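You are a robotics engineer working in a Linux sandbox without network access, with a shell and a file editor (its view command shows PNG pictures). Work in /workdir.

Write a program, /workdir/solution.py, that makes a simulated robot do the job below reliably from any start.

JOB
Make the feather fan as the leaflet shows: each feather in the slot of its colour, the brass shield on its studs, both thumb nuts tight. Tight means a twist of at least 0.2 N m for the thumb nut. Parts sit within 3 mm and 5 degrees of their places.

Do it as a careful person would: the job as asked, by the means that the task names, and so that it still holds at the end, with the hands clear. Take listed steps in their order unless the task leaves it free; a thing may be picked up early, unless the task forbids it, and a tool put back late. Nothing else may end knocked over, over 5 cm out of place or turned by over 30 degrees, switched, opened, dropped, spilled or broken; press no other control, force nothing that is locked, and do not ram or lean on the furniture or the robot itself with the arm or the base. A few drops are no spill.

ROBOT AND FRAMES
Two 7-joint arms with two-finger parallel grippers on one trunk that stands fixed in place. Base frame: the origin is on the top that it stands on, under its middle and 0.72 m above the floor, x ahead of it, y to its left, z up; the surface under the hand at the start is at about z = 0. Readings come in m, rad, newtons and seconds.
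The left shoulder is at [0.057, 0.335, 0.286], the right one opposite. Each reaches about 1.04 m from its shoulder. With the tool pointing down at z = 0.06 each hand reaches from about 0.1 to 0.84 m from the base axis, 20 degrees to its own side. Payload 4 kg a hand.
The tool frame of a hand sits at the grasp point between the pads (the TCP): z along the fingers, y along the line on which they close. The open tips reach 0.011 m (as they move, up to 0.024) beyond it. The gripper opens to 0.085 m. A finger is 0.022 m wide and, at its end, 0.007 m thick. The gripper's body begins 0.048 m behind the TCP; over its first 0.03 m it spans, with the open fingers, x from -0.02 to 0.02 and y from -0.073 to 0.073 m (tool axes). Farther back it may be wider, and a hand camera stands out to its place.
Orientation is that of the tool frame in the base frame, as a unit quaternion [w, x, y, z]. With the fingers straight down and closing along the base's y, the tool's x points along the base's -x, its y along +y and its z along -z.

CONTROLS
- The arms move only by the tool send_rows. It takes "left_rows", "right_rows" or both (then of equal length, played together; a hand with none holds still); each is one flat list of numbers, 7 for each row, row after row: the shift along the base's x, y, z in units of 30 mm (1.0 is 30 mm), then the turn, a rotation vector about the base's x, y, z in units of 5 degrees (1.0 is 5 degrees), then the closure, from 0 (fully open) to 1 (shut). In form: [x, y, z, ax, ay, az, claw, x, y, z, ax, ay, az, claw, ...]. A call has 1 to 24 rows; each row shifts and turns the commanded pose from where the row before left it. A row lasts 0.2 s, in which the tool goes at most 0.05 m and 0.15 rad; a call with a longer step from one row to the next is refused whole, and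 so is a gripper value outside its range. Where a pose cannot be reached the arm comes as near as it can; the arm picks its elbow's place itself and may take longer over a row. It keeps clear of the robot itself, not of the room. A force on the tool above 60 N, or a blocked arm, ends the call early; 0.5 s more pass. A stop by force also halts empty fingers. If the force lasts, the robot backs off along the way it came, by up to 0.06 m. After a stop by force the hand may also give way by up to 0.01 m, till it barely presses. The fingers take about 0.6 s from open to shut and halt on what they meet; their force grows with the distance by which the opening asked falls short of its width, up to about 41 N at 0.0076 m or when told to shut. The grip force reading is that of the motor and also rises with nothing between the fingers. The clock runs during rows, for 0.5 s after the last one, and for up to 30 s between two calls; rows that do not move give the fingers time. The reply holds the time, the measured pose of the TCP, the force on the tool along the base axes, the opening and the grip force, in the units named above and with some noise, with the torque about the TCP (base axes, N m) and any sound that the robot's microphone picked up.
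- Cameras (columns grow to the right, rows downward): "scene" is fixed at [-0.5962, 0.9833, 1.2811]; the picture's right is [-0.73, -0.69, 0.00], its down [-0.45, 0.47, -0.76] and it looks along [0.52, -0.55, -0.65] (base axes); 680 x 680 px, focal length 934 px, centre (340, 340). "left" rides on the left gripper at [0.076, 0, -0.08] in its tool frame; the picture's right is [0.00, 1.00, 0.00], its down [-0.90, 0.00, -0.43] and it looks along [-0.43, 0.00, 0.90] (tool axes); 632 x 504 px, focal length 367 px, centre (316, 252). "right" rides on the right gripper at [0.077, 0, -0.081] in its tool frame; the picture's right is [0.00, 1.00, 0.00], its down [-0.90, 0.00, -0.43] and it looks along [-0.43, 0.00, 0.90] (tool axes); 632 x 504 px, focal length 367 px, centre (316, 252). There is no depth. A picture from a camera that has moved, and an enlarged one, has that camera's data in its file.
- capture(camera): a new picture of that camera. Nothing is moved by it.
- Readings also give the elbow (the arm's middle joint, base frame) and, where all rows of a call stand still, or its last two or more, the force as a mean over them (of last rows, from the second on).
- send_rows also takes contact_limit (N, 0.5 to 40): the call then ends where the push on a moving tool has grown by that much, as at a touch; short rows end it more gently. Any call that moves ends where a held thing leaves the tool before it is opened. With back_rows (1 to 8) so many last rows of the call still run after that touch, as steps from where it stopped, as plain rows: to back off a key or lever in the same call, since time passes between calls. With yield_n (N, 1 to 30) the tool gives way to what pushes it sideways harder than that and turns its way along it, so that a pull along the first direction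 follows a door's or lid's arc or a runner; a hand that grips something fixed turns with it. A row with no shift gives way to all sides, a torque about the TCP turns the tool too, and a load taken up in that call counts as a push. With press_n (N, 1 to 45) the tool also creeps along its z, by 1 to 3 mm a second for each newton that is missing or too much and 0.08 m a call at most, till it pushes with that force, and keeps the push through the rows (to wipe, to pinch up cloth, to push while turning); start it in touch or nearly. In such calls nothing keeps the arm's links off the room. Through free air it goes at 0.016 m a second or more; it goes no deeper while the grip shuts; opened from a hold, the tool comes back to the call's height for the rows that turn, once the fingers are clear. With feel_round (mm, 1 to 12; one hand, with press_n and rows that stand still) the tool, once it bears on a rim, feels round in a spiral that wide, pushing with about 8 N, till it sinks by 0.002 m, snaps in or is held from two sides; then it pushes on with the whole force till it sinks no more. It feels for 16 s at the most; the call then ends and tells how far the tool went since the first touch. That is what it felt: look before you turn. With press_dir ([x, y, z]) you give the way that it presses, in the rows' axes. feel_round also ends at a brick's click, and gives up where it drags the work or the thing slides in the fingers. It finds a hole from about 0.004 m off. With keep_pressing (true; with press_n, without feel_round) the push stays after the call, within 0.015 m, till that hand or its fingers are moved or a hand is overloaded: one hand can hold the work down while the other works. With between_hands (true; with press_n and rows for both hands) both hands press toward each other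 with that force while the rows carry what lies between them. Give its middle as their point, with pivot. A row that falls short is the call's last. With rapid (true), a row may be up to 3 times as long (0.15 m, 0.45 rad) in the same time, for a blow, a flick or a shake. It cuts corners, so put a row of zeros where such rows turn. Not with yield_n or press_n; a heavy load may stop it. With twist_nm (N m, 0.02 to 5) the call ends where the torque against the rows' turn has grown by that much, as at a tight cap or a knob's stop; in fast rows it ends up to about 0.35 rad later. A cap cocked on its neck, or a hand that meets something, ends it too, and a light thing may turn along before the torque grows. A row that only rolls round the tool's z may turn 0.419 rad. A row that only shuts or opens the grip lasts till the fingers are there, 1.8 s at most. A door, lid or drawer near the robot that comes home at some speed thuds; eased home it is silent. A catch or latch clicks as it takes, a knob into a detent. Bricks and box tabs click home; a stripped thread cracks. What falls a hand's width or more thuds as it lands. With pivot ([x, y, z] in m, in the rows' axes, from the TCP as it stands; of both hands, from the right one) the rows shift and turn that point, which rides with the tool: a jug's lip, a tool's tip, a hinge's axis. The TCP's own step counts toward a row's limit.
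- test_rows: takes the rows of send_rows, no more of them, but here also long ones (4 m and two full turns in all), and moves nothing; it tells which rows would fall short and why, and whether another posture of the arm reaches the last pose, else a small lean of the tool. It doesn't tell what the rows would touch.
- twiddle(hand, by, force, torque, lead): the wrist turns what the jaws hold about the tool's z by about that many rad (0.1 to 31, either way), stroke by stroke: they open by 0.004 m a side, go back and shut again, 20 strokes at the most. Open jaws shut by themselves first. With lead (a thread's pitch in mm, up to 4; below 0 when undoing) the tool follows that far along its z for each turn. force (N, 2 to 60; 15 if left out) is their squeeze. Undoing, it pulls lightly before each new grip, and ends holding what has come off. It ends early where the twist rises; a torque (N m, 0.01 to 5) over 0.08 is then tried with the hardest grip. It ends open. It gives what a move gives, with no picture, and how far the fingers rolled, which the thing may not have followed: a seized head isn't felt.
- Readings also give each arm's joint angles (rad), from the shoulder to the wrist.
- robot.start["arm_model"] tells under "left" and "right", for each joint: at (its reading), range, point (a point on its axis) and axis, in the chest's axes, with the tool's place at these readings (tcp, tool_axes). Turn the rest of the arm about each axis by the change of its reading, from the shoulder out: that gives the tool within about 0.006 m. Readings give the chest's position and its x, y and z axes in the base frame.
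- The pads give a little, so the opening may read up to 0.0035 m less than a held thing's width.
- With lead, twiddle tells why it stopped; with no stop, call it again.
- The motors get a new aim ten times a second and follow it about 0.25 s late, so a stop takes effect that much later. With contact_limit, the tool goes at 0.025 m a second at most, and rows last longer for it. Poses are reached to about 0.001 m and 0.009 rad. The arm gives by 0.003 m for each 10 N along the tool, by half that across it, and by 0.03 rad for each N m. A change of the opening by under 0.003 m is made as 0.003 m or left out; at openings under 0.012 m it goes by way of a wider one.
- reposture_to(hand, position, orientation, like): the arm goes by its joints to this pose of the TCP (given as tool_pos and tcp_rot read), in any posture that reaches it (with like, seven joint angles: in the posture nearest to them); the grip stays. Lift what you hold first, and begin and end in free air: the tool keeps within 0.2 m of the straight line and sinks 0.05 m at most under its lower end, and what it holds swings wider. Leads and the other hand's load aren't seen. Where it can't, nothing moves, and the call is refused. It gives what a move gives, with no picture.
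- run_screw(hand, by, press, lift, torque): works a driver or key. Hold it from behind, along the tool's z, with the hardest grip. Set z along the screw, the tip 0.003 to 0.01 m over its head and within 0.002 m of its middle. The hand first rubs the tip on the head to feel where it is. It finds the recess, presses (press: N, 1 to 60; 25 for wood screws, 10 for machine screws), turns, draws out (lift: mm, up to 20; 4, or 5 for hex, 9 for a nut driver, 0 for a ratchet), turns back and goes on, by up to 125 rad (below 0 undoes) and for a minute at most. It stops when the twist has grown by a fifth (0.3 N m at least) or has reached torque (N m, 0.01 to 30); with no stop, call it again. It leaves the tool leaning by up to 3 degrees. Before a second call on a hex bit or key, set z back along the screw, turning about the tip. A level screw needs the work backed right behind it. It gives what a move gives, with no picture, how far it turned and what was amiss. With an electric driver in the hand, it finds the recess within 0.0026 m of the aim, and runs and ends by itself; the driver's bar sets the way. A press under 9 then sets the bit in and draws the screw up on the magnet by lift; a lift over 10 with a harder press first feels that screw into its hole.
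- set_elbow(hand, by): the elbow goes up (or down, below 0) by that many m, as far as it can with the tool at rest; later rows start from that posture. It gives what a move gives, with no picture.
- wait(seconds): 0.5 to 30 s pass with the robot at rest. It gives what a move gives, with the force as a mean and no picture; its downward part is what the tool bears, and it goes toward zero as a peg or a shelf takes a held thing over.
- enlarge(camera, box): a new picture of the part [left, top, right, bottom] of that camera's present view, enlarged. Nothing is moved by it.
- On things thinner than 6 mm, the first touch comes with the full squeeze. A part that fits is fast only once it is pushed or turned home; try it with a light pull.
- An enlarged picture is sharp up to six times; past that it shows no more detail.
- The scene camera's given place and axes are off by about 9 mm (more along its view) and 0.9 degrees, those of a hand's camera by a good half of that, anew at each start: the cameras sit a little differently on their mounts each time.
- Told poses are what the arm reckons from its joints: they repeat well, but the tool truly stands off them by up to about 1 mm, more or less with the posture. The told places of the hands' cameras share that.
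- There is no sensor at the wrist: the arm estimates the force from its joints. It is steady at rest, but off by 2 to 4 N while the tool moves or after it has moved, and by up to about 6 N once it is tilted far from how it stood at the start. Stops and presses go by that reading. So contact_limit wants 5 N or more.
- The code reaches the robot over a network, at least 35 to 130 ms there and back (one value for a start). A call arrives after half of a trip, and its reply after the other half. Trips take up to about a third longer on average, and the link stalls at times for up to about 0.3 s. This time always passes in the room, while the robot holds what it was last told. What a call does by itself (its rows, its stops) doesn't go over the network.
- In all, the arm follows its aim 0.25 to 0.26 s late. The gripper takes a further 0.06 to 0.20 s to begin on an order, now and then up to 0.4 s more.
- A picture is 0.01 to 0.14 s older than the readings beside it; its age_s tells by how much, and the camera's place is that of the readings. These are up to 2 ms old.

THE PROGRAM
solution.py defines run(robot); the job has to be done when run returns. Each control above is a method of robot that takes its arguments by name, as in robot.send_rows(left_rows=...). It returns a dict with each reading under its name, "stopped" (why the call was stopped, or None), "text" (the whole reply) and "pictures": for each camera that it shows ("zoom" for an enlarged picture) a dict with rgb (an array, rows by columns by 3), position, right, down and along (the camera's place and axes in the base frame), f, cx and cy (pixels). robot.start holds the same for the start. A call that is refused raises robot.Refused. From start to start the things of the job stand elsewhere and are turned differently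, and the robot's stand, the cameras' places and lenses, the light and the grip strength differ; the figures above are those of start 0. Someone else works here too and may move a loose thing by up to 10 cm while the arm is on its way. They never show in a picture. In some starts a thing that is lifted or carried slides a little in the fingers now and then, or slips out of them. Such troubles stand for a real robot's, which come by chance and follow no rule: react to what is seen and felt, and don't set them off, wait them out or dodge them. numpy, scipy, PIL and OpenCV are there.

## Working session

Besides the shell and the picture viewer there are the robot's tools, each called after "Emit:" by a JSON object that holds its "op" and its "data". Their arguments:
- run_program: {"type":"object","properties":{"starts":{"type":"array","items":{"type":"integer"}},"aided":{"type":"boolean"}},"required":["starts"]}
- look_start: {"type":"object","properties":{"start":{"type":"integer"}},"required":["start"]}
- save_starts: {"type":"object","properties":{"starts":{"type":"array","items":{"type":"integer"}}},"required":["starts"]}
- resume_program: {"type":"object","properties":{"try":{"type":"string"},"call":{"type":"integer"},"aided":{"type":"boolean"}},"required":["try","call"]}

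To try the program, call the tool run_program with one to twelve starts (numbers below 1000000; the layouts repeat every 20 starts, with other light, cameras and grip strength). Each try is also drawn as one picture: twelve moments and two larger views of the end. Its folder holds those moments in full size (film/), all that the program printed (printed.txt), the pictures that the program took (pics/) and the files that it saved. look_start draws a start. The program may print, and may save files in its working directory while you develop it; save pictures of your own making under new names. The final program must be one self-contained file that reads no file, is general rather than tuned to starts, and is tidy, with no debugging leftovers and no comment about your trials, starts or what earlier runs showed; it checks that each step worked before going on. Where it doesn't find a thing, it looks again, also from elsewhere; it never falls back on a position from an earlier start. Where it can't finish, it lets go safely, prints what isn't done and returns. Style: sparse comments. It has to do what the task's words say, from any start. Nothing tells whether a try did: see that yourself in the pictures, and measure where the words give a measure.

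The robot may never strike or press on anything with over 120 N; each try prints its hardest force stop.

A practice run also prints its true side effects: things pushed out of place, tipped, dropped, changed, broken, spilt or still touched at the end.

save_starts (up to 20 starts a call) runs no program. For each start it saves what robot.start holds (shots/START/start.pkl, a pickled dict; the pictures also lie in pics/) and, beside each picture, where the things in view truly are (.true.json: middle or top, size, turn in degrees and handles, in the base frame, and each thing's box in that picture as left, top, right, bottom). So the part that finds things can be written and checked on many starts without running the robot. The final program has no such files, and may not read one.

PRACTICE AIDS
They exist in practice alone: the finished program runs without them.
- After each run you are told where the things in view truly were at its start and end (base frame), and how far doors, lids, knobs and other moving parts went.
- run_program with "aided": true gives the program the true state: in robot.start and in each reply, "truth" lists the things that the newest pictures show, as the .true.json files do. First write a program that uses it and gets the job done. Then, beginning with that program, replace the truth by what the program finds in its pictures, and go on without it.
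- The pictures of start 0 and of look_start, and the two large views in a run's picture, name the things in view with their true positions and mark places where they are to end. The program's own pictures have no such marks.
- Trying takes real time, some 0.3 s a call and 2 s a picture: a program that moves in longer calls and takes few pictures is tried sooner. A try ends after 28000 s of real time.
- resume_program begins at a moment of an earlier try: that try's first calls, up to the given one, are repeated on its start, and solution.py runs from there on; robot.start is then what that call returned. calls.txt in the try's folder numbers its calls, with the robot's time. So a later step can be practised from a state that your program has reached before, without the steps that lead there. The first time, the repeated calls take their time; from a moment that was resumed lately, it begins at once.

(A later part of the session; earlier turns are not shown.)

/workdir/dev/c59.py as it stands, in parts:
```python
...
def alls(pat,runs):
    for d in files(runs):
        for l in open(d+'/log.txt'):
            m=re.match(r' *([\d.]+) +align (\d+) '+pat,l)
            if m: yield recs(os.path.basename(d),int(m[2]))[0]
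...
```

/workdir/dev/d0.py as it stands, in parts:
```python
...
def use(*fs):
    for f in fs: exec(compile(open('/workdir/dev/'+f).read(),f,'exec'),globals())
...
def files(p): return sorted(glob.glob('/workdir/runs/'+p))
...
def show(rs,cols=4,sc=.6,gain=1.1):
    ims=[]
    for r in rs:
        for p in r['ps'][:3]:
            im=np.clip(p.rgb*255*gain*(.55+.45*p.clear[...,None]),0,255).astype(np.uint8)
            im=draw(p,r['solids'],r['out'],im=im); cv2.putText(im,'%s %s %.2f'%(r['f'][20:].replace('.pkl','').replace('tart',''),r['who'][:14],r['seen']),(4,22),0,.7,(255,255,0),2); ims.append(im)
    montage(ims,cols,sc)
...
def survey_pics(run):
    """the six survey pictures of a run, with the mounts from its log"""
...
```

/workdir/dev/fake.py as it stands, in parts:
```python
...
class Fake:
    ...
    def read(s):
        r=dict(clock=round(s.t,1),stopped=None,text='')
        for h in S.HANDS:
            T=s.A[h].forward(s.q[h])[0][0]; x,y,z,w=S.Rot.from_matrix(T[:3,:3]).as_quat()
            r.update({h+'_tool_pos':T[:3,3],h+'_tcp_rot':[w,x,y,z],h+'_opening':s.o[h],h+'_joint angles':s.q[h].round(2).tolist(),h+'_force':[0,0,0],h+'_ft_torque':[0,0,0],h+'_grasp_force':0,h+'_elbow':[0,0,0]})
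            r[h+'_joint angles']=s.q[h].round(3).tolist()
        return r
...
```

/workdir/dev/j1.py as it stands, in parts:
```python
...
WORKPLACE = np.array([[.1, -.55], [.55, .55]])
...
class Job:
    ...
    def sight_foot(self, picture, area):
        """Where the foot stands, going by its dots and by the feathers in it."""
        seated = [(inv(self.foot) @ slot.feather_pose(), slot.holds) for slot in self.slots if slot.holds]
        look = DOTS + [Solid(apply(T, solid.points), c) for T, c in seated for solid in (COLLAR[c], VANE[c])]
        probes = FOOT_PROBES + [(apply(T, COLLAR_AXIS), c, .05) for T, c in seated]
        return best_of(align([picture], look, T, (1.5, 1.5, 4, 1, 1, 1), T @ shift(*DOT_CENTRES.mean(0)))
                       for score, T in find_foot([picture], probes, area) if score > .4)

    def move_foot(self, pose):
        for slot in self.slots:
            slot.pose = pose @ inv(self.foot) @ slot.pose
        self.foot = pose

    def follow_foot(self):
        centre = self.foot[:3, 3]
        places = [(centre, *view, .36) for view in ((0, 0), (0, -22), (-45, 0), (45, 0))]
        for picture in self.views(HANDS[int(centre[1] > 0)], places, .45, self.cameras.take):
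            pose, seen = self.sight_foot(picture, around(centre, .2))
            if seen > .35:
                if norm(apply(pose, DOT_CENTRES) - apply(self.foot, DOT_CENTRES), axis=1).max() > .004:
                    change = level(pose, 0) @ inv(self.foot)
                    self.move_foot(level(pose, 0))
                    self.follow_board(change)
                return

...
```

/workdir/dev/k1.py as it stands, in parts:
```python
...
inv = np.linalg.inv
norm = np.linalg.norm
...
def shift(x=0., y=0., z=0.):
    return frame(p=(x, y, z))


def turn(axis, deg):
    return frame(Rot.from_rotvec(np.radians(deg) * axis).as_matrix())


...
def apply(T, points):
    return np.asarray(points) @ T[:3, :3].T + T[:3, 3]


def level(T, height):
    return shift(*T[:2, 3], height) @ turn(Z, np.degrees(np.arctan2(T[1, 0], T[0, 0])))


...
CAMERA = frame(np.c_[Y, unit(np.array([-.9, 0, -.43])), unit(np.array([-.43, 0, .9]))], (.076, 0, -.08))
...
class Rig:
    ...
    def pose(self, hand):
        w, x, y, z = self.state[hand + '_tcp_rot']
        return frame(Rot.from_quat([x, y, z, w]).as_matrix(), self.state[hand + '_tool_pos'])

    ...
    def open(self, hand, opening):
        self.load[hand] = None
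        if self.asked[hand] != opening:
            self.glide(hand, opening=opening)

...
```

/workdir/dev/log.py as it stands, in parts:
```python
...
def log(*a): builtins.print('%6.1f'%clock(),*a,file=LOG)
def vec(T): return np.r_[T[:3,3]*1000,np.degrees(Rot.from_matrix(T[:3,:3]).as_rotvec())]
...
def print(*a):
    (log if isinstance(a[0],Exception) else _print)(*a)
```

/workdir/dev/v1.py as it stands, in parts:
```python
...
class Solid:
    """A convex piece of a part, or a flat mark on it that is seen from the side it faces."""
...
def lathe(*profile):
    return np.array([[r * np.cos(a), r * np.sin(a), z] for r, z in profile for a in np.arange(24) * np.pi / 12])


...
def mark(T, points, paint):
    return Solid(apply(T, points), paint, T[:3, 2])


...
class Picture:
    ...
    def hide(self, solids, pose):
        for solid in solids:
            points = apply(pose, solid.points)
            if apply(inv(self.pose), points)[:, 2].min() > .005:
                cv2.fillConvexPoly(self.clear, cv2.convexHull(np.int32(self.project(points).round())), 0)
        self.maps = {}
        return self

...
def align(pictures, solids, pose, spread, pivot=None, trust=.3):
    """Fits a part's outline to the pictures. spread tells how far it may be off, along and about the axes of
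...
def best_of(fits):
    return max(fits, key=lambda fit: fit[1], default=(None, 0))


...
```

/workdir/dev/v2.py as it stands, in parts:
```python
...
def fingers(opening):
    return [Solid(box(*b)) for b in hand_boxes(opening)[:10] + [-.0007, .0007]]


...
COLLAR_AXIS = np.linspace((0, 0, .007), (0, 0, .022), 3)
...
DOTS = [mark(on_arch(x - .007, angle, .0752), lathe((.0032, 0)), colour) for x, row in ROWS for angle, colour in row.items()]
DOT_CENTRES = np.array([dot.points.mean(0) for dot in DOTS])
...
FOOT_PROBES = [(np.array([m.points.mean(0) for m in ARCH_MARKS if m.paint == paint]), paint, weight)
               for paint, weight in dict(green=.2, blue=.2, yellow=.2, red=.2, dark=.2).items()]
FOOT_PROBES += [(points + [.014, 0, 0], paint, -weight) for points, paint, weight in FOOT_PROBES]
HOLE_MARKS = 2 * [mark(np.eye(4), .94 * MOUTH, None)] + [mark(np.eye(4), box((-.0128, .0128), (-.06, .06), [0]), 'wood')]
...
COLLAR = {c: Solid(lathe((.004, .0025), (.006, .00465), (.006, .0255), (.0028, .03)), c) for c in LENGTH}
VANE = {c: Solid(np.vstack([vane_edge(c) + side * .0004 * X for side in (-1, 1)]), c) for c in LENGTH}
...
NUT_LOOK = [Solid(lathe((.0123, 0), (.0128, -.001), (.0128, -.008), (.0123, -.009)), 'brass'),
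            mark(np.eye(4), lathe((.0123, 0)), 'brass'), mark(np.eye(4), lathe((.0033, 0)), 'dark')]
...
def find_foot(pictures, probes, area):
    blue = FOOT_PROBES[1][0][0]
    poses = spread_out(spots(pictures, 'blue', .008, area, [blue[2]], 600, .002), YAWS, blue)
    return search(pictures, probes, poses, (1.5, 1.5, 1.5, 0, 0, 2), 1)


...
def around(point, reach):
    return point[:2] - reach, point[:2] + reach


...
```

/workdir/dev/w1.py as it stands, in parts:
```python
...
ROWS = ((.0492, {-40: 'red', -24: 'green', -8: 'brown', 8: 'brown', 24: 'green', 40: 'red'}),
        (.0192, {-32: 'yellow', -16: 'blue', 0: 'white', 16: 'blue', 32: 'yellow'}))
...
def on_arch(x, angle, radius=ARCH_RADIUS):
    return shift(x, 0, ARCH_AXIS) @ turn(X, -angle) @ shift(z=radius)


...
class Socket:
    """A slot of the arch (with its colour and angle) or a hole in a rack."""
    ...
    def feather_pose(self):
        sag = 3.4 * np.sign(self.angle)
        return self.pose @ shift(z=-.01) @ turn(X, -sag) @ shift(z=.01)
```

```bash
cd /workdir/dev; cat > c66.py <<'EOF'
exec(open('c59.py').read().split("if __name__")[0])
use('j0.py','j1.py')
class J: pass
def job(filled):
    j=J(); j.foot=shift(.31,.085); j.slots=[Socket(j.foot@on_arch(x,a),c,a) for x,row in ROWS for a,c in row.items()]
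    for s in j.slots:
        if (s.pose[0,3]>.345,s.angle) in filled: s.holds=s.colour
    return j
def filled_at(r):
    out=set(); cur=None
    for l in open(os.path.dirname(r['f'])+'/log.txt'):
        if re.match(r' *[\d.]+ +align %d '%int(r['f'][-8:-4]),l): break
        m=re.search(r'## (\w+) .*-> (-?\d+) ',l)
        if '##' in l: cur=m and (m[1] in('red','green','brown'),int(m[2]))
        if 'DONE' in l and cur: out.add(cur)
    return out
rs=[]; seen93=0
for r in alls('sight_dots<follow_foot','027_*'):
    if '93' in r['f'][:30] and (seen93:=seen93+1)>2: continue
    p=r['ps'][0]; p.clear=np.pad(np.ones(np.array(p.rgb.shape[:2])-6,np.uint8),3); p.hide(fingers(.085),p.told@inv(CAMERA))
    j=job(filled_at(r)); t=time.time(); S=[]; _s=search
    def search(*a):
        r=_s(*a); S.append(round(float(r[0][0]),2)); return r
    T,seen=Job.sight_foot(j,p,around(j.foot[:3,3],.2)); search=_s
    print(r['f'][23:-4],sum(bool(s.holds) for s in j.slots),'old %.2f'%r['seen'],vec(r['out']).round(1),S,'%.2f'%seen,None if T is None else vec(T).round(1),'%.1fs'%(time.time()-t))
    if T is not None:
        look=DOTS+[Solid(apply(inv(j.foot)@s.feather_pose(),x.points),s.holds) for s in j.slots if s.holds for x in (COLLAR[s.holds],VANE[s.holds])]
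        rs.append(dict(r,solids=look,out=T,seen=seen))
show([r for r in rs if '93' in r['f'][:30] or '97' in r['f'][:30]][:9],3,.9)
EOF
python c66.py
```

```text
101/a0038 2 old 0.57 [310.5  84.9   0.5   0.2  -0.1   0.3] [0.94] 0.46 [311.3  85.3  -0.5   0.6  -0.3   0.5] 0.2s
101/a0146 10 old 0.49 [310.8  84.8  -1.1   0.1   0.2   0.3] [1.08] 0.39 [311.   84.8  -1.   -0.    0.1   0. ] 0.6s
91/a0163 11 old 0.44 [310.8  84.8  -1.2  -0.2   0.1  -0.7] [1.13] 0.35 [311.1  84.2  -2.4  -0.5   0.9  -0. ] 0.6s
91/a0192 11 old 0.45 [310.4  86.1  -1.2   0.1   0.1  -0.2] [1.13] 0.34 [310.7  86.1  -2.    0.    0.4  -0.4] 0.6s
93/a0189 11 old 0.24 [329.5  90.9  -1.3  -0.2  -0.   -3.7] [1.06] 0.27 [322.7  88.6   0.6  -1.4   1.4  -0.5] 0.6s
93/a0190 11 old 0.17 [327.5  93.5   6.5   0.1  -0.   -7.4] [1.0] 0.29 [319.6  92.2  -0.8   0.9  -0.   -4. ] 0.6s
97/a0020 0 old 0.49 [310.6  84.8  -0.6   0.   -0.2   0.1] [0.86] 0.46 [309.6  84.8   0.7   0.   -0.1  -0. ] 0.2s
97/a0045 1 old 0.56 [310.3  85.4  -0.8   0.1  -0.1  -0.4] [0.91] 0.52 [310.   86.   -0.6   0.6  -0.1  -0.2] 0.2s
97/a0072 1 old 0.57 [309.8  84.9  -0.1   0.    0.1  -0.2] [0.91] 0.51 [310.1  85.4  -0.5   0.5   0.1  -0.2] 0.2s
97/a0087 1 old 0.57 [309.8  85.    0.1  -0.1  -0.1  -0.3] [0.91] 0.51 [309.3  85.8   0.2   0.6   0.2  -0.2] 0.2s
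97/a0190 8 old 0.22 [332.6  89.4  -2.8   0.   -0.1  -0.5] [0.86] 0.39 [322.7  89.9  -0.6   0.2   0.8  -1.3] 0.6s
97/a0191 8 old 0.54 [324.   90.4  -0.1  -0.   -0.1  -1.3] [1.13] 0.35 [323.9  90.4   0.6  -0.1  -0.1  -1.4] 0.5s
98/a0134 10 old 0.49 [311.1  86.   -0.1   0.1  -0.2   0.1] [1.04] 0.37 [310.2  86.   -1.7   0.4   1.7   0.3] 0.6s
```

```bash
cd /workdir/dev; python - <<'EOF'
s=open('j1.py').read()
a=s.index("        look = DOTS + [Solid(apply(T, solid.points), c)"); b=s.index("    def move_foot")
s=s[:a]+"""        probes = FOOT_PROBES + [(apply(T, COLLAR_AXIS), colour, .05) for T, colour in seated]
        pose, score = best_of(fit[::-1] for fit in find_foot([picture], probes, area))
        if score < .4:
            return None, 0
        for T, colour in seated:
            picture.hide([COLLAR[colour], VANE[colour]], pose @ T)
        return align([picture], DOTS, pose, (1.5, 1.5, 4, 1, 1, 1), pose @ shift(*DOT_CENTRES.mean(0)))

"""+s[b:]
open('j1.py','w').write(s)
EOF
python c66.py
```

```text
101/a0038 2 old 0.57 [310.5  84.9   0.5   0.2  -0.1   0.3] [0.94] 0.52 [311.2  85.1  -0.3   0.4  -0.1   0.8] 0.2s
101/a0146 10 old 0.49 [310.8  84.8  -1.1   0.1   0.2   0.3] [1.08] 0.44 [311.8  84.7  -1.6  -0.1  -0.1   0.1] 0.5s
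91/a0163 11 old 0.44 [310.8  84.8  -1.2  -0.2   0.1  -0.7] [1.13] 0.27 [316.1  84.8   2.3   0.1   0.1   0.1] 0.5s
91/a0192 11 old 0.45 [310.4  86.1  -1.2   0.1   0.1  -0.2] [1.13] 0.24 [314.3  85.4   3.3  -0.   -0.1   0.7] 0.6s
93/a0189 11 old 0.24 [329.5  90.9  -1.3  -0.2  -0.   -3.7] [1.06] 0.30 [324.8  91.6   1.6   0.6   0.   -2. ] 0.5s
93/a0190 11 old 0.17 [327.5  93.5   6.5   0.1  -0.   -7.4] [1.0] 0.42 [319.7  91.2   0.6   0.2  -0.   -3.6] 0.5s
97/a0020 0 old 0.49 [310.6  84.8  -0.6   0.   -0.2   0.1] [0.86] 0.46 [309.6  84.8   0.7   0.   -0.1  -0. ] 0.2s
97/a0045 1 old 0.56 [310.3  85.4  -0.8   0.1  -0.1  -0.4] [0.91] 0.52 [310.   85.6  -0.3   0.2  -0.1   0. ] 0.2s
97/a0072 1 old 0.57 [309.8  84.9  -0.1   0.    0.1  -0.2] [0.91] 0.51 [310.2  85.2  -0.4   0.3   0.1   0.2] 0.2s
97/a0087 1 old 0.57 [309.8  85.    0.1  -0.1  -0.1  -0.3] [0.91] 0.51 [309.6  85.2   0.2   0.1  -0.    0.1] 0.2s
97/a0190 8 old 0.22 [332.6  89.4  -2.8   0.   -0.1  -0.5] [0.86] 0.48 [324.6  89.6  -1.2  -0.    0.2  -0.9] 0.5s
97/a0191 8 old 0.54 [324.   90.4  -0.1  -0.   -0.1  -1.3] [1.13] 0.48 [323.6  90.2   1.8   0.   -0.1  -0.8] 0.4s
98/a0134 10 old 0.49 [311.1  86.   -0.1   0.1  -0.2   0.1] [1.04] 0.31 [316.6  86.9   0.2   0.4  -0.1  -1.2] 0.5s
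```

```bash
cd /workdir/dev; sed -i 's/FOOT_PROBES += \[(points + \[.014, 0, 0\], paint, -weight)/FOOT_PROBES += [(points - [.014, 0, 0], paint, -weight)/' v2.py; grep -n "FOOT_PROBES +=" v2.py; python c66.py; cat > c67.py <<'EOF'
exec(open('c66.py').read().split("rs=[]; seen93")[0])
NEW=FOOT_PROBES; OLD=NEW[:5]+[(p+[.014,0,0],c,-w) for p,c,w in NEW[:5]]
res={'old':[],'new':[]}
for d in files('02[57]_*'):
    run=os.path.basename(d); ps=survey_pics(run); line=run
    for name,FOOT_PROBES in (('old',OLD),('new',NEW)):
        fits=[Job.sight_foot(job(set()),p,WORKPLACE) for p in ps]
        line+=' | '+' '.join('%.2f%s'%(s,'' if T is None or norm(T[:2,3]-[.31,.085])<.012 else '!') for T,s in fits)
    print(line,flush=True)
EOF
python c67.py
```

```text
31:FOOT_PROBES += [(points - [.014, 0, 0], paint, -weight) for points, paint, weight in FOOT_PROBES]
101/a0038 2 old 0.57 [310.5  84.9   0.5   0.2  -0.1   0.3] [1.0] 0.52 [310.4  84.9   0.6   0.2  -0.1   0.2] 0.2s
101/a0146 10 old 0.49 [310.8  84.8  -1.1   0.1   0.2   0.3] [1.15] 0.45 [310.8  84.7  -0.7   0.    0.1   0.5] 0.5s
91/a0163 11 old 0.44 [310.8  84.8  -1.2  -0.2   0.1  -0.7] [1.16] 0.26 [312.3  84.8   4.6  -0.   -0.   -0.1] 0.5s
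91/a0192 11 old 0.45 [310.4  86.1  -1.2   0.1   0.1  -0.2] [1.15] 0.24 [314.1  85.5   3.5  -0.   -0.1   0.5] 0.5s
93/a0189 11 old 0.24 [329.5  90.9  -1.3  -0.2  -0.   -3.7] [1.1] 0.34 [322.3  90.5   4.6  -0.2   0.1  -4.1] 0.5s
93/a0190 11 old 0.17 [327.5  93.5   6.5   0.1  -0.   -7.4] [1.0] 0.46 [319.6  91.2   0.6   0.1  -0.   -4.1] 0.5s
97/a0020 0 old 0.49 [310.6  84.8  -0.6   0.   -0.2   0.1] [0.76] 0.46 [309.6  84.8   0.7   0.   -0.1  -0. ] 0.2s
97/a0045 1 old 0.56 [310.3  85.4  -0.8   0.1  -0.1  -0.4] [0.97] 0.52 [310.3  85.4  -0.6   0.   -0.1  -0.4] 0.2s
97/a0072 1 old 0.57 [309.8  84.9  -0.1   0.    0.1  -0.2] [0.97] 0.52 [309.8  85.   -0.2   0.    0.1  -0.3] 0.2s
97/a0087 1 old 0.57 [309.8  85.    0.1  -0.1  -0.1  -0.3] [0.97] 0.52 [309.6  85.    0.3  -0.1   0.   -0.4] 0.2s
97/a0190 8 old 0.22 [332.6  89.4  -2.8   0.   -0.1  -0.5] [1.08] 0.49 [323.9  89.5  -0.6  -0.1   0.2  -1.2] 0.5s
97/a0191 8 old 0.54 [324.   90.4  -0.1  -0.   -0.1  -1.3] [1.13] 0.49 [323.6  90.3   1.6   0.   -0.1  -0.9] 0.4s
98/a0134 10 old 0.49 [311.1  86.   -0.1   0.1  -0.2   0.1] [1.09] 0.31 [314.6  85.4   4.   -0.2  -0.   -0.7] 0.5s
025_start67 | 0.00 0.43 0.21! 0.49 0.00 0.46 | 0.00 0.43 0.16! 0.49 0.00 0.46
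025_start68 | 0.00 0.41 0.18! 0.45 0.00 0.39 | 0.00 0.41 0.15! 0.44 0.00 0.39
025_start69 | 0.00 0.44 0.22! 0.49 0.00 0.43 | 0.00 0.44 0.16! 0.49 0.00 0.43
025_start70 | 0.00 0.45 0.17! 0.48 0.00 0.42 | 0.00 0.45 0.16! 0.48 0.00 0.41
025_start71 | 0.00 0.47 0.20! 0.47 0.00 0.41 | 0.00 0.47 0.16! 0.47 0.00 0.40
025_start72 | 0.00 0.46 0.19! 0.49 0.00 0.46 | 0.00 0.46 0.15! 0.49 0.00 0.46
025_start73 | 0.00 0.42 0.17! 0.47 0.00 0.38 | 0.00 0.42 0.16! 0.47 0.00 0.38
025_start74 | 0.00 0.50 0.19! 0.44 0.00 0.39 | 0.00 0.50 0.16! 0.44 0.00 0.39
025_start75 | 0.00 0.50 0.19! 0.49 0.00 0.45 | 0.00 0.50 0.16! 0.49 0.00 0.45
025_start76 | 0.00 0.45 0.19! 0.49 0.00 0.45 | 0.00 0.45 0.15! 0.49 0.00 0.45
025_start77 | 0.00 0.43 0.19! 0.44 0.00 0.36 | 0.00 0.43 0.16! 0.44 0.00 0.36
025_start78 | 0.00 0.46 0.19! 0.45 0.00 0.41 | 0.00 0.46 0.16! 0.45 0.00 0.41
027_start100 | 0.00 0.44 0.19! 0.49 0.00 0.45 | 0.00 0.44 0.17! 0.49 0.00 0.45
027_start101 | 0.00 0.45 0.00 0.47 0.00 0.42 | 0.00 0.45 0.16! 0.47 0.00 0.42
027_start102 | 0.00 0.48 0.00 0.48 0.00 0.42 | 0.00 0.48 0.18! 0.48 0.00 0.42
027_start91 | 0.00 0.41 0.19! 0.46 0.00 0.40 | 0.00 0.41 0.17! 0.46 0.00 0.40
027_start92 | 0.00 0.46 0.19! 0.45 0.00 0.39 | 0.00 0.46 0.16! 0.45 0.00 0.40
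027_start93 | 0.00 0.48 0.19! 0.47 0.00 0.44 | 0.00 0.48 0.17! 0.47 0.00 0.44
027_start94 | 0.00 0.45 0.22! 0.48 0.00 0.43 | 0.00 0.45 0.15! 0.48 0.00 0.43
027_start95 | 0.00 0.45 0.19! 0.47 0.00 0.41 | 0.00 0.45 0.16! 0.47 0.00 0.40
027_start96 | 0.00 0.47 0.17! 0.47 0.00 0.40 | 0.00 0.47 0.16! 0.47 0.00 0.40
027_start97 | 0.00 0.46 0.16! 0.47 0.00 0.40 | 0.00 0.45 0.15! 0.47 0.00 0.40
027_start98 | 0.00 0.45 0.18! 0.46 0.00 0.41 | 0.00 0.45 0.16! 0.46 0.00 0.41
027_start99 | 0.00 0.44 0.19! 0.49 0.00 0.43 | 0.00 0.44 0.16! 0.49 0.00 0.43
```

```bash
cd /workdir/dev; sed -i 's/for view in ((0, 0), (0, -22), (-45, 0), (45, 0))\]/for view in ((0, -22), (0, 0), (-45, 0), (45, 0))]/' j1.py; grep -n "(0, -22), (0, 0)" j1.py; cat dry.py; cat dry2.py; cat build.sh; cat sm.sh
```

```text
122:        places = [(centre, *view, .36) for view in ((0, -22), (0, 0), (-45, 0), (45, 0))]
"""Dry run of the motions with ideal perception."""
import os; os.environ['OMP_NUM_THREADS']='1';os.environ['OPENBLAS_NUM_THREADS']='1'
import sys,time,numpy as np
os.makedirs('/tmp/f',exist_ok=True); os.chdir('/tmp/f')
sys.path[:0]=['/workdir','/workdir/dev']; import solution as S; from fake import Fake
from solution import *
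class F2(Fake):
    want=.0117
    def send_rows(s,**k):
        r=Fake.send_rows(s,**k)
        for h in HANDS:
            if h+'_rows' in k: s.o[h]=max(.085*(1-k[h+'_rows'][-1]),s.want if k[h+'_rows'][-1]==1 else 0)
        return s.read()
class P:
    def __init__(s,h): s.hand=h
    def hide(s,*a): return s
def make(n):
    r=F2(n); S.Cameras.take=lambda self,h,*a,**k:P(h); S.share=lambda *a:1; S.align=lambda ps,so,pose,*a:(pose,.6)
    j=Job(Spy(r))
    return r,j
def know(j):
    j.move_foot(shift(.31,.085)); j.loose={SHIELD.name:[shift(.209,-.29,.017)],NUT.name:[shift(.215,y,.022) for y in (.27,.34)]}
    j.holes=[Socket(shift(x,y,RACK),holds=c) for x,y,c in [(.3,.265,'brown'),(.3,.327,'red'),(.3,.389,'red'),(.38,.295,'brown'),(.38,.357,'green'),(.38,.419,'green'),(.3,-.235,'blue'),(.3,-.297,'yellow'),(.3,-.359,'blue'),(.38,-.265,'yellow'),(.38,-.327,'white')]]
    j.surveyed=True
if __name__=='__main__':
    r,j=make(int(sys.argv[1])); t=time.time()
    print([len(j.look_over(*o)) for o in OVERVIEWS],r.t)
    top=np.array([.337,.085,.075])
    for h in HANDS: print(h,[len(list(j.views(h,[(top,*v,.27)],.2))) for v in ((0,-22),(0,12),(-50,0),(50,0),(-90,0),(90,0))],r.t)
    know(j)
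    for row in j.rows: j.fill(row); print(r.t,time.time()-t)
    r.want=.018; j.fit_shield(); r.want=.0254; j.sight_nut=lambda *a:0.
    for n in (0,1): j.start_nut(n); j.tighten()
    j.withdraw(); print(r.t,time.time()-t)
    import resource; print('MB',resource.getrusage(resource.RUSAGE_SELF).ru_maxrss/1000)
"""smoke test of a dev build: dry2.py MODE"""
import sys
exec(open('/workdir/dev/dry.py').read().split("if __name__")[0])
r,j=make(0); S.MODE=sys.argv[1]; S.LIMIT=3000
S.Job.survey=lambda self:know(self); S.Job.sight_dots=lambda self,*a:(self.foot,.5); S.find_hole=lambda ps,pose:pose
_seize=S.Rig.seize
def sz(self,hand,part,*a): r.want=part.width; return _seize(self,hand,part,*a)
S.Rig.seize=sz; S.Job.sight_nut=lambda *a:0.
F2.capture=lambda s,**k:{'truth':[]}
S.run(r); print(open('/tmp/f/log.txt').read()[-600:])
#!/bin/sh
# build.sh [extra dev files]: without arguments gives the final program
cd /workdir/dev; cat k1.py w1.py v1.py v2.py j0.py j1.py "$@" > /workdir/solution.py; python -m pyflakes /workdir/solution.py 2>/dev/null; python -c "import ast;ast.parse(open('/workdir/solution.py').read())"; wc -l /workdir/solution.py
#!/bin/sh
# sm.sh RUN: short story of a run
grep -E "@@|MISHAP|ODD|# (push|set_down|shelve|follow_board)|examined|seized.* 0\.00[4-8]|force" ../runs/$1/log.txt | sed -E 's/  */ /g; s/array//g; s/call.*//; s/true-est//; s/ feather//g; s/, \(.feather board.*//; s/examined \(\(\[([^ ]* *[^ ]* *[^ ]* *[^ ]*) [^]]*\]\),.*\] (yaw.*)/ex \1 \2/; s/FORCED DROP at (\[[^ ]* [^ ]* [^ ]*).*/\1/; s/MISHAP go the (.*) slipped in the (.*) hand/slip \1 \2/' | cut -c1-${2:-110}
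```

```bash
cd /workdir/dev; sed -i 's/S.Job.sight_dots=/S.Job.sight_foot=/; s/S.Job.sight_nut=lambda \*a:0\./S.Job.sight_nut=lambda j,h,a:.0 if j.started and len(j.fitted)>1 and sys._getframe(1).f_code.co_name=="tighten" else .006/' dry2.py; for d in /workdir/runs/02[3-7]_*; do if grep -q "thumb nut slipped\|shield slipped" $d/log.txt; then echo == $(basename $d); grep -E "@@|ODD|slipped in" $d/log.txt | grep -v MISHAP | grep -A3 -E "@@|nut slipped|shield slipped" | grep -E "@@|nut|shield" | sed -E "s/  */ /g; s/\('[a-z]* feather'[^)]*\),? ?//g; s/\('feather board'[^)]*\),? ?//g; s/FORCED DROP at//" | awk '!s[substr($0,index($0,$2))]++' | cut -c1-220 | head -14; fi; done
```

```text
== 024_start64
 269.9 @@  [276.2 18.2 70.6 1.2 0.9 -0. ]
 272.9 the shield slipped in the left hand
 291.6 ODD [('brass shield', [0.292, 0.018, 0.067], -80.0, 27), ('thumb nut', [0.215, 0.27, 0.016], -90.0, 0), ('thumb nut', [0.215, 0.34, 0.016], -90.0, 0), ]
 378.1 ODD [('brass shield', [0.25, -0.121, 0.036], -180.0, 0), ('thumb nut', [0.215, 0.27, 0.016], -90.0, 0), ('thumb nut', [0.215, 0.34, 0.016], -90.0, 0), ]
 438.6 @@  [278.7 84.5 91.2 0. 0. -0.1]
 467.4 ODD [('brass shield', [0.284, 0.085, 0.058], -90.0, 0), ('thumb nut', [0.215, 0.27, 0.016], -90.0, 0), ('thumb nut', [0.215, 0.34, 0.016], -90.0, 0), ]
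 548.8 @@  [252.3 190.8 74.2 -0.4 0.9 4.6]
 551.6 the thumb nut slipped in the right hand
 559.2 ODD [('brass shield', [0.285, 0.085, 0.058], -90.0, 0), ('thumb nut', [0.213, 0.19, 0.016], -105.0, 180), ('thumb nut', [0.215, 0.34, 0.016], -90.0, 0), ]
 579.0 @@  [256.8 171.8 87.9 -1.4 -0.1 -8. ]
 590.9 ODD [('brass shield', [0.285, 0.085, 0.058], -90.0, 0), ('thumb nut', [0.213, 0.19, 0.016], -105.0, 180), ('thumb nut', [0.217, 0.227, 0.016], 136.0, 0), ]
 678.3 @@  [258.5 151.5 83.5 1.9 -5.7 43. ]
 689.1 ODD [('brass shield', [0.285, 0.085, 0.058], -90.0, 0), ('thumb nut', [0.23, 0.138, 0.016], -75.0, 0), ('thumb nut', [0.272, 0.017, 0.046], 130.0, 0), ]
 750.4 @@  [262.4 153.1 94.2 2.7 -7.8 38.7]
== 024_start65
 135.6 @@  [ 252.1 -164.5 67.8 0.7 -2.4 -6.4]
 138.7 the shield slipped in the left hand
 157.9 ODD [('brass shield', [0.258, -0.167, 0.04], -94.0, 3), ('thumb nut', [0.215, 0.27, 0.016], -90.0, 0), ('thumb nut', [0.215, 0.34, 0.016], -90.0, 0), ]
 206.3 @@  [265.1 -91.3 66.1 -1.1 -0.8 -3.3]
 230.1 ODD [('brass shield', [0.272, -0.095, 0.048], -92.0, 9), ('thumb nut', [0.215, 0.27, 0.016], -90.0, 0), ('thumb nut', [0.215, 0.34, 0.016], -90.0, 0), ]
 317.6 the thumb nut slipped in the right hand
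 325.6 ODD [('brass shield', [0.284, 0.086, 0.058], -90.0, 0), ('thumb nut', [0.231, 0.239, 0.016], -92.0, 0), ('thumb nut', [0.215, 0.34, 0.016], -90.0, 0), ]
 346.1 @@  [256.7 118.3 90.5 0.6 -0.8 -9.9]
 358.7 ODD [('brass shield', [0.284, 0.086, 0.058], -90.0, 0), ('thumb nut', [0.231, 0.239, 0.016], -92.0, 0), ('thumb nut', [0.201, 0.083, 0.016], 97.0, 0), ]
 410.0 @@  [237.1 80.1 65.5 -0.2 0.8 2.9]
 421.5 ODD [('brass shield', [0.284, 0.086, 0.058], -90.0, 0), ('thumb nut', [0.231, 0.239, 0.016], -92.0, 0), ('thumb nut', [0.205, 0.082, 0.016], 84.0, 180), ]
 510.4 @@  [236.9 85.3 63.5 -0.3 -0.3 3. ]
 521.8 ODD [('brass shield', [0.284, 0.086, 0.058], -90.0, 0), ('thumb nut', [0.272, 0.017, 0.046], -34.0, 0), ('thumb nut', [0.213, 0.074, 0.016], 49.0, 0), ]
 572.9 @@  [242.3 79.4 65.6 -0.6 1. 3.5]
== 024_start66
 139.4 @@  [277.9 52. 73.5 -0. -0.2 0.2]
 142.3 the shield slipped in the left hand
 164.4 ODD [('brass shield', [0.289, 0.053, 0.068], -88.0, 15), ('thumb nut', [0.215, 0.27, 0.016], -90.0, 0), ('thumb nut', [0.215, 0.34, 0.016], -90.0, 0), ]
 236.4 ODD [('brass shield', [0.251, -0.14, 0.036], -150.0, 0), ('thumb nut', [0.215, 0.27, 0.016], -90.0, 0), ('thumb nut', [0.215, 0.34, 0.016], -90.0, 0), ]
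 349.9 @@  [262.5 116.6 85.7 -0.1 0.7 13.9]
 352.8 the thumb nut slipped in the right hand
 360.6 ODD [('brass shield', [0.284, 0.084, 0.058], -90.0, 0), ('thumb nut', [0.231, 0.116, 0.016], -94.0, 180), ('thumb nut', [0.215, 0.34, 0.016], -90.0, 0), ]
 376.4 ODD [('brass shield', [0.284, 0.084, 0.058], -90.0, 0), ('thumb nut', [0.231, 0.116, 0.016], -94.0, 180), ('thumb nut', [0.234, 0.417, 0.016], -93.0, 0), ]
 445.4 @@  [261.7 15.6 92.4 -5.9 5.3 -19.5]
 458.2 ODD [('brass shield', [0.284, 0.084, 0.058], -90.0, 0), ('thumb nut', [0.231, 0.116, 0.016], -94.0, 180), ('thumb nut', [0.196, 0.038, 0.016], -117.0, 0), ]
 542.1 @@  [237.6 112.1 70. -2.5 2.9 50.7]
 554.2 ODD [('brass shield', [0.284, 0.084, 0.058], -90.0, 0), ('thumb nut', [0.272, 0.017, 0.046], -55.0, 180), ('thumb nut', [0.205, 0.112, 0.016], -119.0, 180), ]
 609.0 @@  [254.3 143. 87.1 1.2 -6.4 49.5]
 620.6 ODD [('brass shield', [0.284, 0.084, 0.058], -90.0, 0), ('thumb nut', [0.272, 0.017, 0.046], -55.0, 180), ('thumb nut', [0.228, 0.125, 0.016], -33.0, 0), ]
== 026_start87
 150.2 @@  [268.6 35.7 72.5 -0.6 -0.1 -0.2]
 153.2 the shield slipped in the left hand
 176.5 ODD [('brass shield', [0.289, 0.036, 0.067], -77.0, 24), ('thumb nut', [0.215, 0.27, 0.016], -90.0, 0), ('thumb nut', [0.215, 0.34, 0.016], -90.0, 0), ]
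== 026_start88
 143.2 @@  [ 254. -131.5 65.9 -0.1 0.4 -1.3]
 146.3 the shield slipped in the left hand
 167.9 ODD [('brass shield', [0.257, -0.131, 0.036], -91.0, 0), ('thumb nut', [0.215, 0.27, 0.016], -90.0, 0), ('thumb nut', [0.215, 0.34, 0.016], -90.0, 0), ]
 261.7 @@  [248.3 198.4 71.7 0.1 1.1 2.8]
 264.8 the thumb nut slipped in the right hand
 271.9 ODD [('brass shield', [0.283, 0.086, 0.058], -90.0, 0), ('thumb nut', [0.215, 0.201, 0.016], -101.0, 180), ('thumb nut', [0.215, 0.34, 0.016], -90.0, 0), ]
 289.5 @@  [243.7 201.3 73.2 -8.5 -3. 1.3]
 300.6 ODD [('brass shield', [0.283, 0.086, 0.058], -90.0, 0), ('thumb nut', [0.215, 0.201, 0.016], -101.0, 180), ('thumb nut', [0.22, 0.166, 0.016], 14.0, 180), ]
 392.8 @@  [245.8 139.8 58.1 0.3 0. 3.1]
 403.4 ODD [('brass shield', [0.283, 0.086, 0.058], -90.0, 0), ('thumb nut', [0.272, 0.017, 0.046], -15.0, 180), ('thumb nut', [0.195, 0.124, 0.016], 83.0, 180), ]
 460.6 @@  [253. 144.4 86. 0.9 -6.3 50. ]
 471.4 ODD [('brass shield', [0.283, 0.086, 0.058], -90.0, 0), ('thumb nut', [0.272, 0.017, 0.046], -15.0, 180), ('thumb nut', [0.221, 0.157, 0.021], 93.0, 90), ]
== 026_start89
 194.3 @@  [267. 96. 87.9 -0. 0.4 16.3]
 197.9 the thumb nut slipped in the right hand
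 205.2 ODD [('brass shield', [0.284, 0.084, 0.058], -90.0, 0), ('thumb nut', [0.175, 0.179, 0.016], 150.0, 180), ('thumb nut', [0.215, 0.34, 0.016], -90.0, 0), ]
 224.5 @@  [266.1 56.5 89.3 -2.9 -0.2 -21.5]
 235.5 ODD [('brass shield', [0.284, 0.084, 0.058], -90.0, 0), ('thumb nut', [0.175, 0.179, 0.016], 150.0, 180), ('thumb nut', [0.265, 0.055, 0.041], -98.0, 0), ]
 440.8 ODD [('brass shield', [0.284, 0.084, 0.058], -90.0, 0), ('thumb nut', [0.272, 0.017, 0.046], -155.0, 180), ('thumb nut', [0.264, 0.056, 0.041], -99.0, 0), ]
 490.3 @@  [279.3 93.7 91.7 -2.1 2.9 -6.1]
 493.4 the thumb nut slipped in the left hand
 512.0 ODD [('brass shield', [0.284, 0.084, 0.058], -90.0, 0), ('thumb nut', [0.272, 0.017, 0.046], -155.0, 180), ('thumb nut', [0.279, 0.057, 0.041], 112.0, 180), ]
== 026_start90
 141.8 @@  [ 257.8 -142. 56.1 0.2 0.3 -1.5]
 145.4 the shield slipped in the left hand
 167.1 ODD [('brass shield', [0.267, -0.138, 0.047], -92.0, 8), ('thumb nut', [0.215, 0.27, 0.016], -90.0, 0), ('thumb nut', [0.215, 0.34, 0.016], -90.0, 0), ]
 218.0 @@  [266.8 59.1 89.4 -0.7 1.4 3.8]
 241.2 ODD [('brass shield', [0.285, 0.059, 0.068], -83.0, 25), ('thumb nut', [0.215, 0.27, 0.016], -90.0, 0), ('thumb nut', [0.215, 0.34, 0.016], -90.0, 0), ]
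== 027_start91
1181.4 the thumb nut slipped in the right hand
```

```bash
cd /workdir/dev; cat > c68.py <<'EOF'
exec(open('c59.py').read().split("if __name__")[0])
rs=[r for run in ('026_start88','026_start89','024_start66') for r in alls('(fetch<start_nut|refit<start_nut)',run)]
for r in rs: print(r['f'][14:],r['who'],'%.2f'%r['seen'],vec(r['out'])[:3].round(1),[(t['centre'],t.get('tilt')) for t in r['truth'] if 'nut' in t['name'] and norm(np.array(t['centre'][:2])-r['out'][:2,3])<.02])
sel=[r for r in rs if any(t.get('tilt',0)>45 for t in r['truth'] if 'nut' in t['name'] and norm(np.array(t['centre'][:2])-r['out'][:2,3])<.02)]
show(sel[:12],4,.7)
EOF
python c68.py; grep -A12 "471.4 *ODD" /workdir/runs/026_start88/log.txt | cut -c1-200
```

```text
026_start88/a0031.pkl fetch<start_nut 0.49 [214.5 270.7  21.2] [([0.215, 0.27, 0.016], 0)]
026_start88/a0032.pkl fetch<start_nut 0.44 [216.  270.2  20.9] [([0.215, 0.27, 0.016], 0)]
026_start88/a0034.pkl fetch<start_nut 0.55 [214.2 341.3  21.4] [([0.215, 0.34, 0.016], 0)]
026_start88/a0035.pkl fetch<start_nut 0.48 [214.9 340.9  21.9] [([0.215, 0.34, 0.016], 0)]
026_start88/a0041.pkl fetch<start_nut 0.47 [214.1 200.9  17.9] [([0.215, 0.201, 0.016], 180)]
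026_start88/a0042.pkl fetch<start_nut 0.40 [215.  200.2  17.4] [([0.215, 0.201, 0.016], 180)]
026_start88/a0043.pkl refit<start_nut 0.38 [259.   15.4  94.2] [([0.26, 0.016, 0.09], 172)]
026_start88/a0048.pkl fetch<start_nut 0.43 [219.6 165.8  17.6] [([0.22, 0.166, 0.016], 180)]
026_start88/a0049.pkl fetch<start_nut 0.38 [220.9 165.6  17.2] [([0.22, 0.166, 0.016], 180)]
026_start88/a0055.pkl fetch<start_nut 0.46 [194.1 123.6  17.9] [([0.195, 0.124, 0.016], 180)]
026_start88/a0056.pkl fetch<start_nut 0.36 [194.6 123.8  18.2] [([0.195, 0.124, 0.016], 180)]
026_start89/a0026.pkl fetch<start_nut 0.45 [217.1 269.1  22.1] [([0.215, 0.27, 0.016], 0)]
026_start89/a0027.pkl fetch<start_nut 0.41 [217.7 269.2  21.5] [([0.215, 0.27, 0.016], 0)]
026_start89/a0029.pkl fetch<start_nut 0.51 [217.  339.9  21.2] [([0.215, 0.34, 0.016], 0)]
026_start89/a0030.pkl fetch<start_nut 0.48 [217.1 340.3  21.4] [([0.215, 0.34, 0.016], 0)]
026_start89/a0036.pkl fetch<start_nut 0.36 [176.1 177.9  18.3] [([0.175, 0.179, 0.016], 180)]
026_start89/a0037.pkl fetch<start_nut 0.36 [176.2 177.7  18.3] [([0.175, 0.179, 0.016], 180)]
026_start89/a0038.pkl refit<start_nut 0.39 [261.5  12.9  94.5] [([0.261, 0.014, 0.091], 172)]
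026_start89/a0060.pkl fetch<start_nut 0.36 [265.4  57.   45.6] [([0.264, 0.056, 0.041], 0)]
026_start89/a0061.pkl fetch<start_nut 0.43 [266.6  58.   45.8] [([0.264, 0.056, 0.041], 0)]
024_start66/a0036.pkl fetch<start_nut 0.43 [214.3 269.1  22.4] [([0.215, 0.27, 0.016], 0)]
024_start66/a0037.pkl fetch<start_nut 0.43 [215.4 269.8  21.6] [([0.215, 0.27, 0.016], 0)]
024_start66/a0039.pkl fetch<start_nut 0.53 [214.4 339.9  21.7] [([0.215, 0.34, 0.016], 0)]
024_start66/a0040.pkl fetch<start_nut 0.02 [214.3 340.1  21.7] []
024_start66/a0046.pkl fetch<start_nut 0.49 [233.7 416.8  21.6] [([0.234, 0.417, 0.016], 0)]
024_start66/a0047.pkl fetch<start_nut 0.51 [234.2 417.5  21.6] [([0.234, 0.417, 0.016], 0)]
024_start66/a0049.pkl fetch<start_nut 0.34 [230.8 115.7  18.7] [([0.231, 0.116, 0.016], 180)]
024_start66/a0050.pkl fetch<start_nut 0.39 [231.5 116.   18.3] [([0.231, 0.116, 0.016], 180)]
024_start66/a0051.pkl refit<start_nut 0.42 [260.1  15.2  92.9] [([0.261, 0.016, 0.09], 179)]
024_start66/a0053.pkl refit<start_nut 0.44 [259.4  15.5  90.5] [([0.26, 0.016, 0.087], 179)]
024_start66/a0062.pkl fetch<start_nut 0.40 [195.3  37.5  22.3] [([0.196, 0.038, 0.016], 0)]
024_start66/a0063.pkl fetch<start_nut 0.47 [196.2  37.   22. ] [([0.196, 0.038, 0.016], 0)]
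024_start66/a0069.pkl fetch<start_nut 0.39 [204.7 110.6  18.8] [([0.205, 0.112, 0.016], 180)]
024_start66/a0070.pkl fetch<start_nut 0.35 [204.6 111.   18.9] [([0.205, 0.112, 0.016], 180)]
024_start66/a0076.pkl fetch<start_nut 0.37 [227.4 124.7  22.4] [([0.228, 0.125, 0.016], 0)]
024_start66/a0077.pkl fetch<start_nut 0.43 [228.3 124.6  22.1] [([0.228, 0.125, 0.016], 0)]
024_start66/a0078.pkl refit<start_nut 0.49 [261.1 152.   94.1] [([0.261, 0.152, 0.088], 1)]
 471.4    ODD [('brass shield', [0.283, 0.086, 0.058], -90.0, 0), ('thumb nut', [0.272, 0.017, 0.046], -15.0, 180), ('thumb nut', [0.221, 0.157, 0.021], 93.0, 90), ('feather board', [0.33, 0.0, 0.016]
 471.4 # start_nut call 217 real 572
 495.1    search find_nuts<seek brass [('0.53', 221, 157, 18), ('0.48', 272, 16, 49), ('0.47', 269, 155, 38), ('0.46', 295, 155, 39)]
 495.1    align 58 find_nuts<seek 0.17 [-0.3  0.2 -0.3  0.   0.   0. ]
 495.1    align 59 find_nuts<seek 0.36 [ 0.3  1.2 -0.8  0.   0.   0. ]
 495.1    align 60 find_nuts<seek 0.21 [ 0.1 -0.2 -1.   0.   0.   0. ]
 495.1    align 61 find_nuts<seek 0.19 [ 0.7 -0.7 -0.6  0.   0.   0. ]
 546.8    search find_nuts<seek brass [('0.55', 296, 21, 25), ('0.54', 293, 10, 39), ('0.49', 514, -275, 43), ('0.45', 509, -247, 44)]
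 546.8    align 62 find_nuts<seek 0.23 [-1.8  0.5  0.6  0.   0.   0. ]
 546.8    align 63 find_nuts<seek 0.17 [ 0.9  0.5 -0.2  0.   0.   0. ]
 546.8    align 64 find_nuts<seek 0.19 [-0.8  1.4 -0.6  0.   0.   0. ]
 546.8    align 65 find_nuts<seek 0.17 [-1.5 -0.3 -1.3  0.   0.   0. ]
 577.9    search find_nuts<seek brass [('0.56', 220, 157, 22), ('0.49', 270, 14, 43), ('0.49', 269, 156, 38), ('0.49', 268, 9, 27)]
```

View /workdir/pics/m.png

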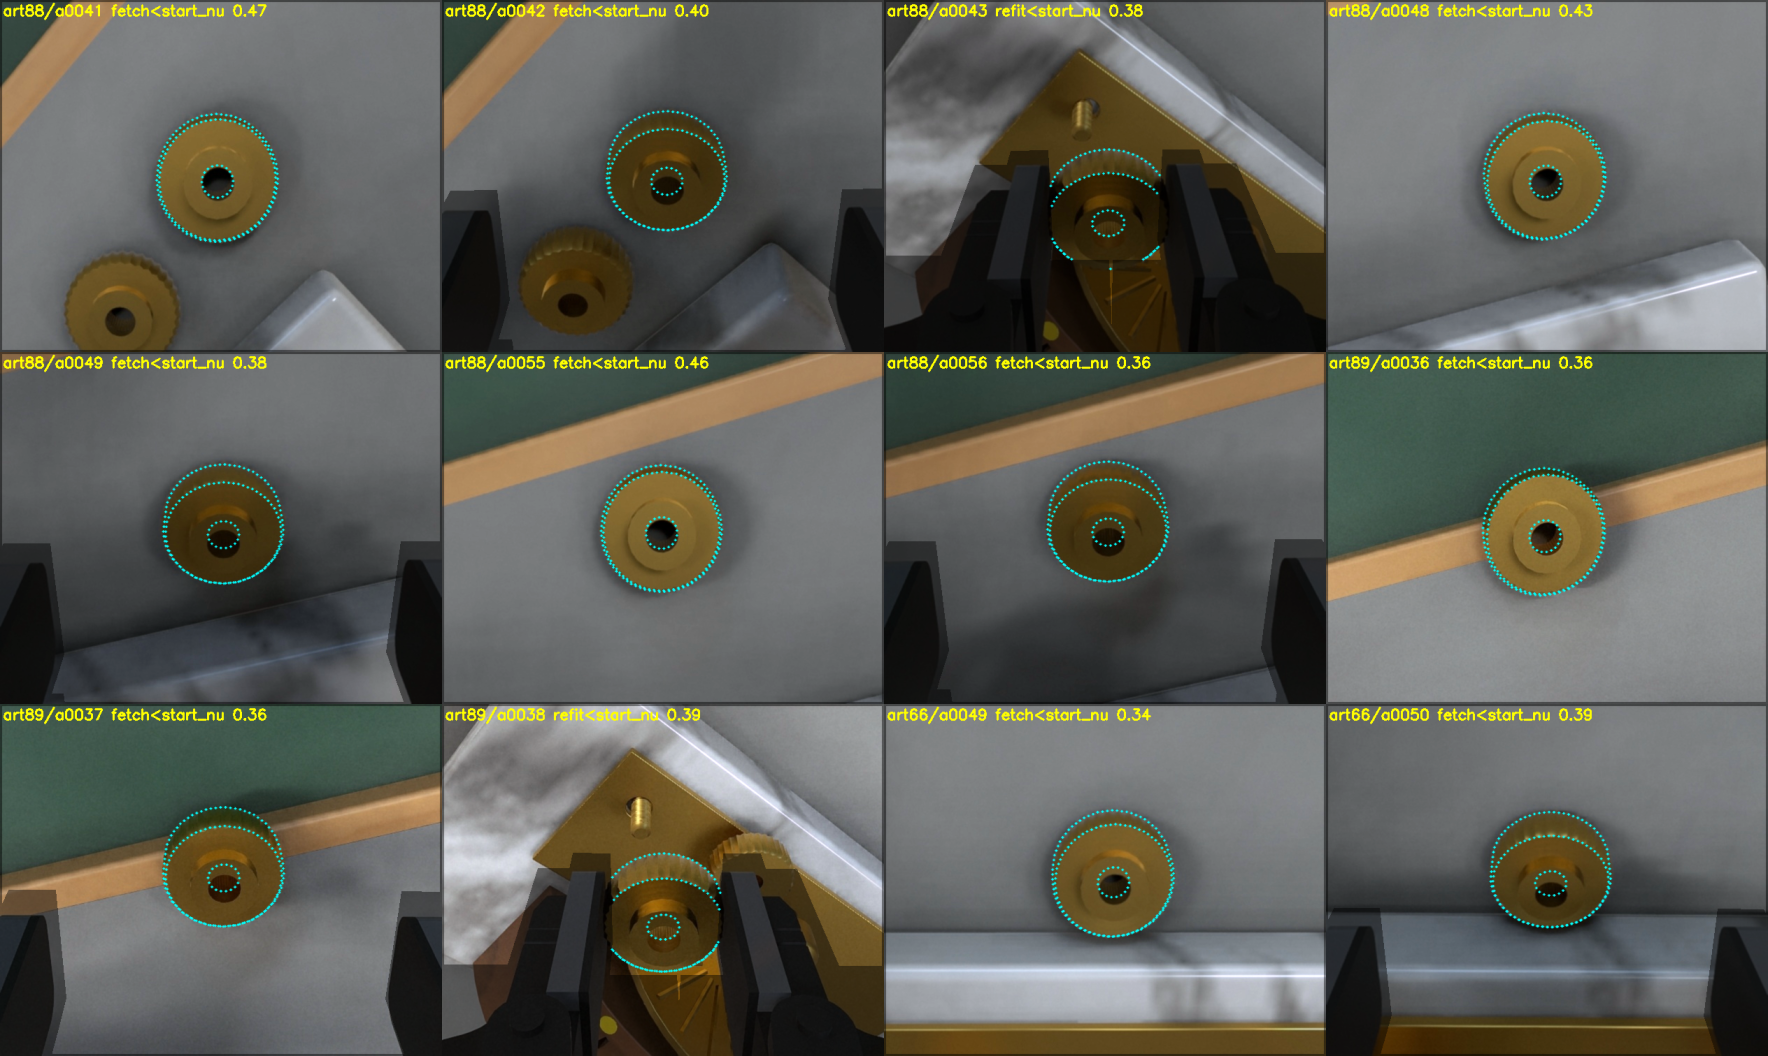

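```bash
cd /workdir/dev; cat > c69.py <<'EOF'
exec(open('c59.py').read().split("if __name__")[0])
UNDER=shift(z=-.009)@turn(X,180)
LOOK=NUT_LOOK+[Solid(lathe((.007,-.009),(.007,-.013)),'brass'),mark(UNDER,lathe((.0123,0)),'brass'),mark(UNDER@shift(z=.004),lathe((.007,0)),'brass'),mark(UNDER@shift(z=.004),lathe((.0033,0)),'dark')]
if __name__=='__main__':
  out={0:[],180:[]}
  for r in alls('fetch<start_nut','02[4567]_*'):
    t=[t.get('tilt') for t in r['truth'] if 'nut' in t['name'] and norm(np.array(t['centre'][:2])-r['out'][:2,3])<.02]
    if not t: continue
    P=r['pose']; a=align(r['ps'],LOOK,P,r['spread'],level(P,P[2,3])); b=align(r['ps'],LOOK,P@UNDER,r['spread'],level(P,P[2,3]))
    out[180*(t[0]>90)].append((r['spread'][0],r['seen'],a[1],b[1],a[1]-b[1]))
  for k,v in out.items():
    v=np.array(v)
    for leg in (3,1.5): w=v[v[:,0]==leg]; print(k,leg,len(w),'old',np.percentile(w[:,1],[0,50]).round(2),'up',np.percentile(w[:,2],[0,50,100]).round(2),'down',np.percentile(w[:,3],[0,50,100]).round(2),'diff',np.percentile(w[:,4],[0,5,50,95,100]).round(2))
EOF
python c69.py
```

```text
0 3 63 old [0.36 0.48] up [0.36 0.47 0.54] down [0.23 0.29 0.34] diff [0.11 0.13 0.17 0.2  0.2 ]
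0 1.5 61 old [0.41 0.48] up [0.4  0.47 0.54] down [0.25 0.29 0.34] diff [0.12 0.15 0.17 0.2  0.22]
180 3 8 old [0.34 0.39] up [0.33 0.39 0.46] down [0.39 0.45 0.49] diff [-0.08 -0.08 -0.06 -0.02 -0.02]
180 1.5 8 old [0.35 0.37] up [0.34 0.37 0.41] down [0.37 0.39 0.43] diff [-0.05 -0.04 -0.03 -0.   -0.  ]
```

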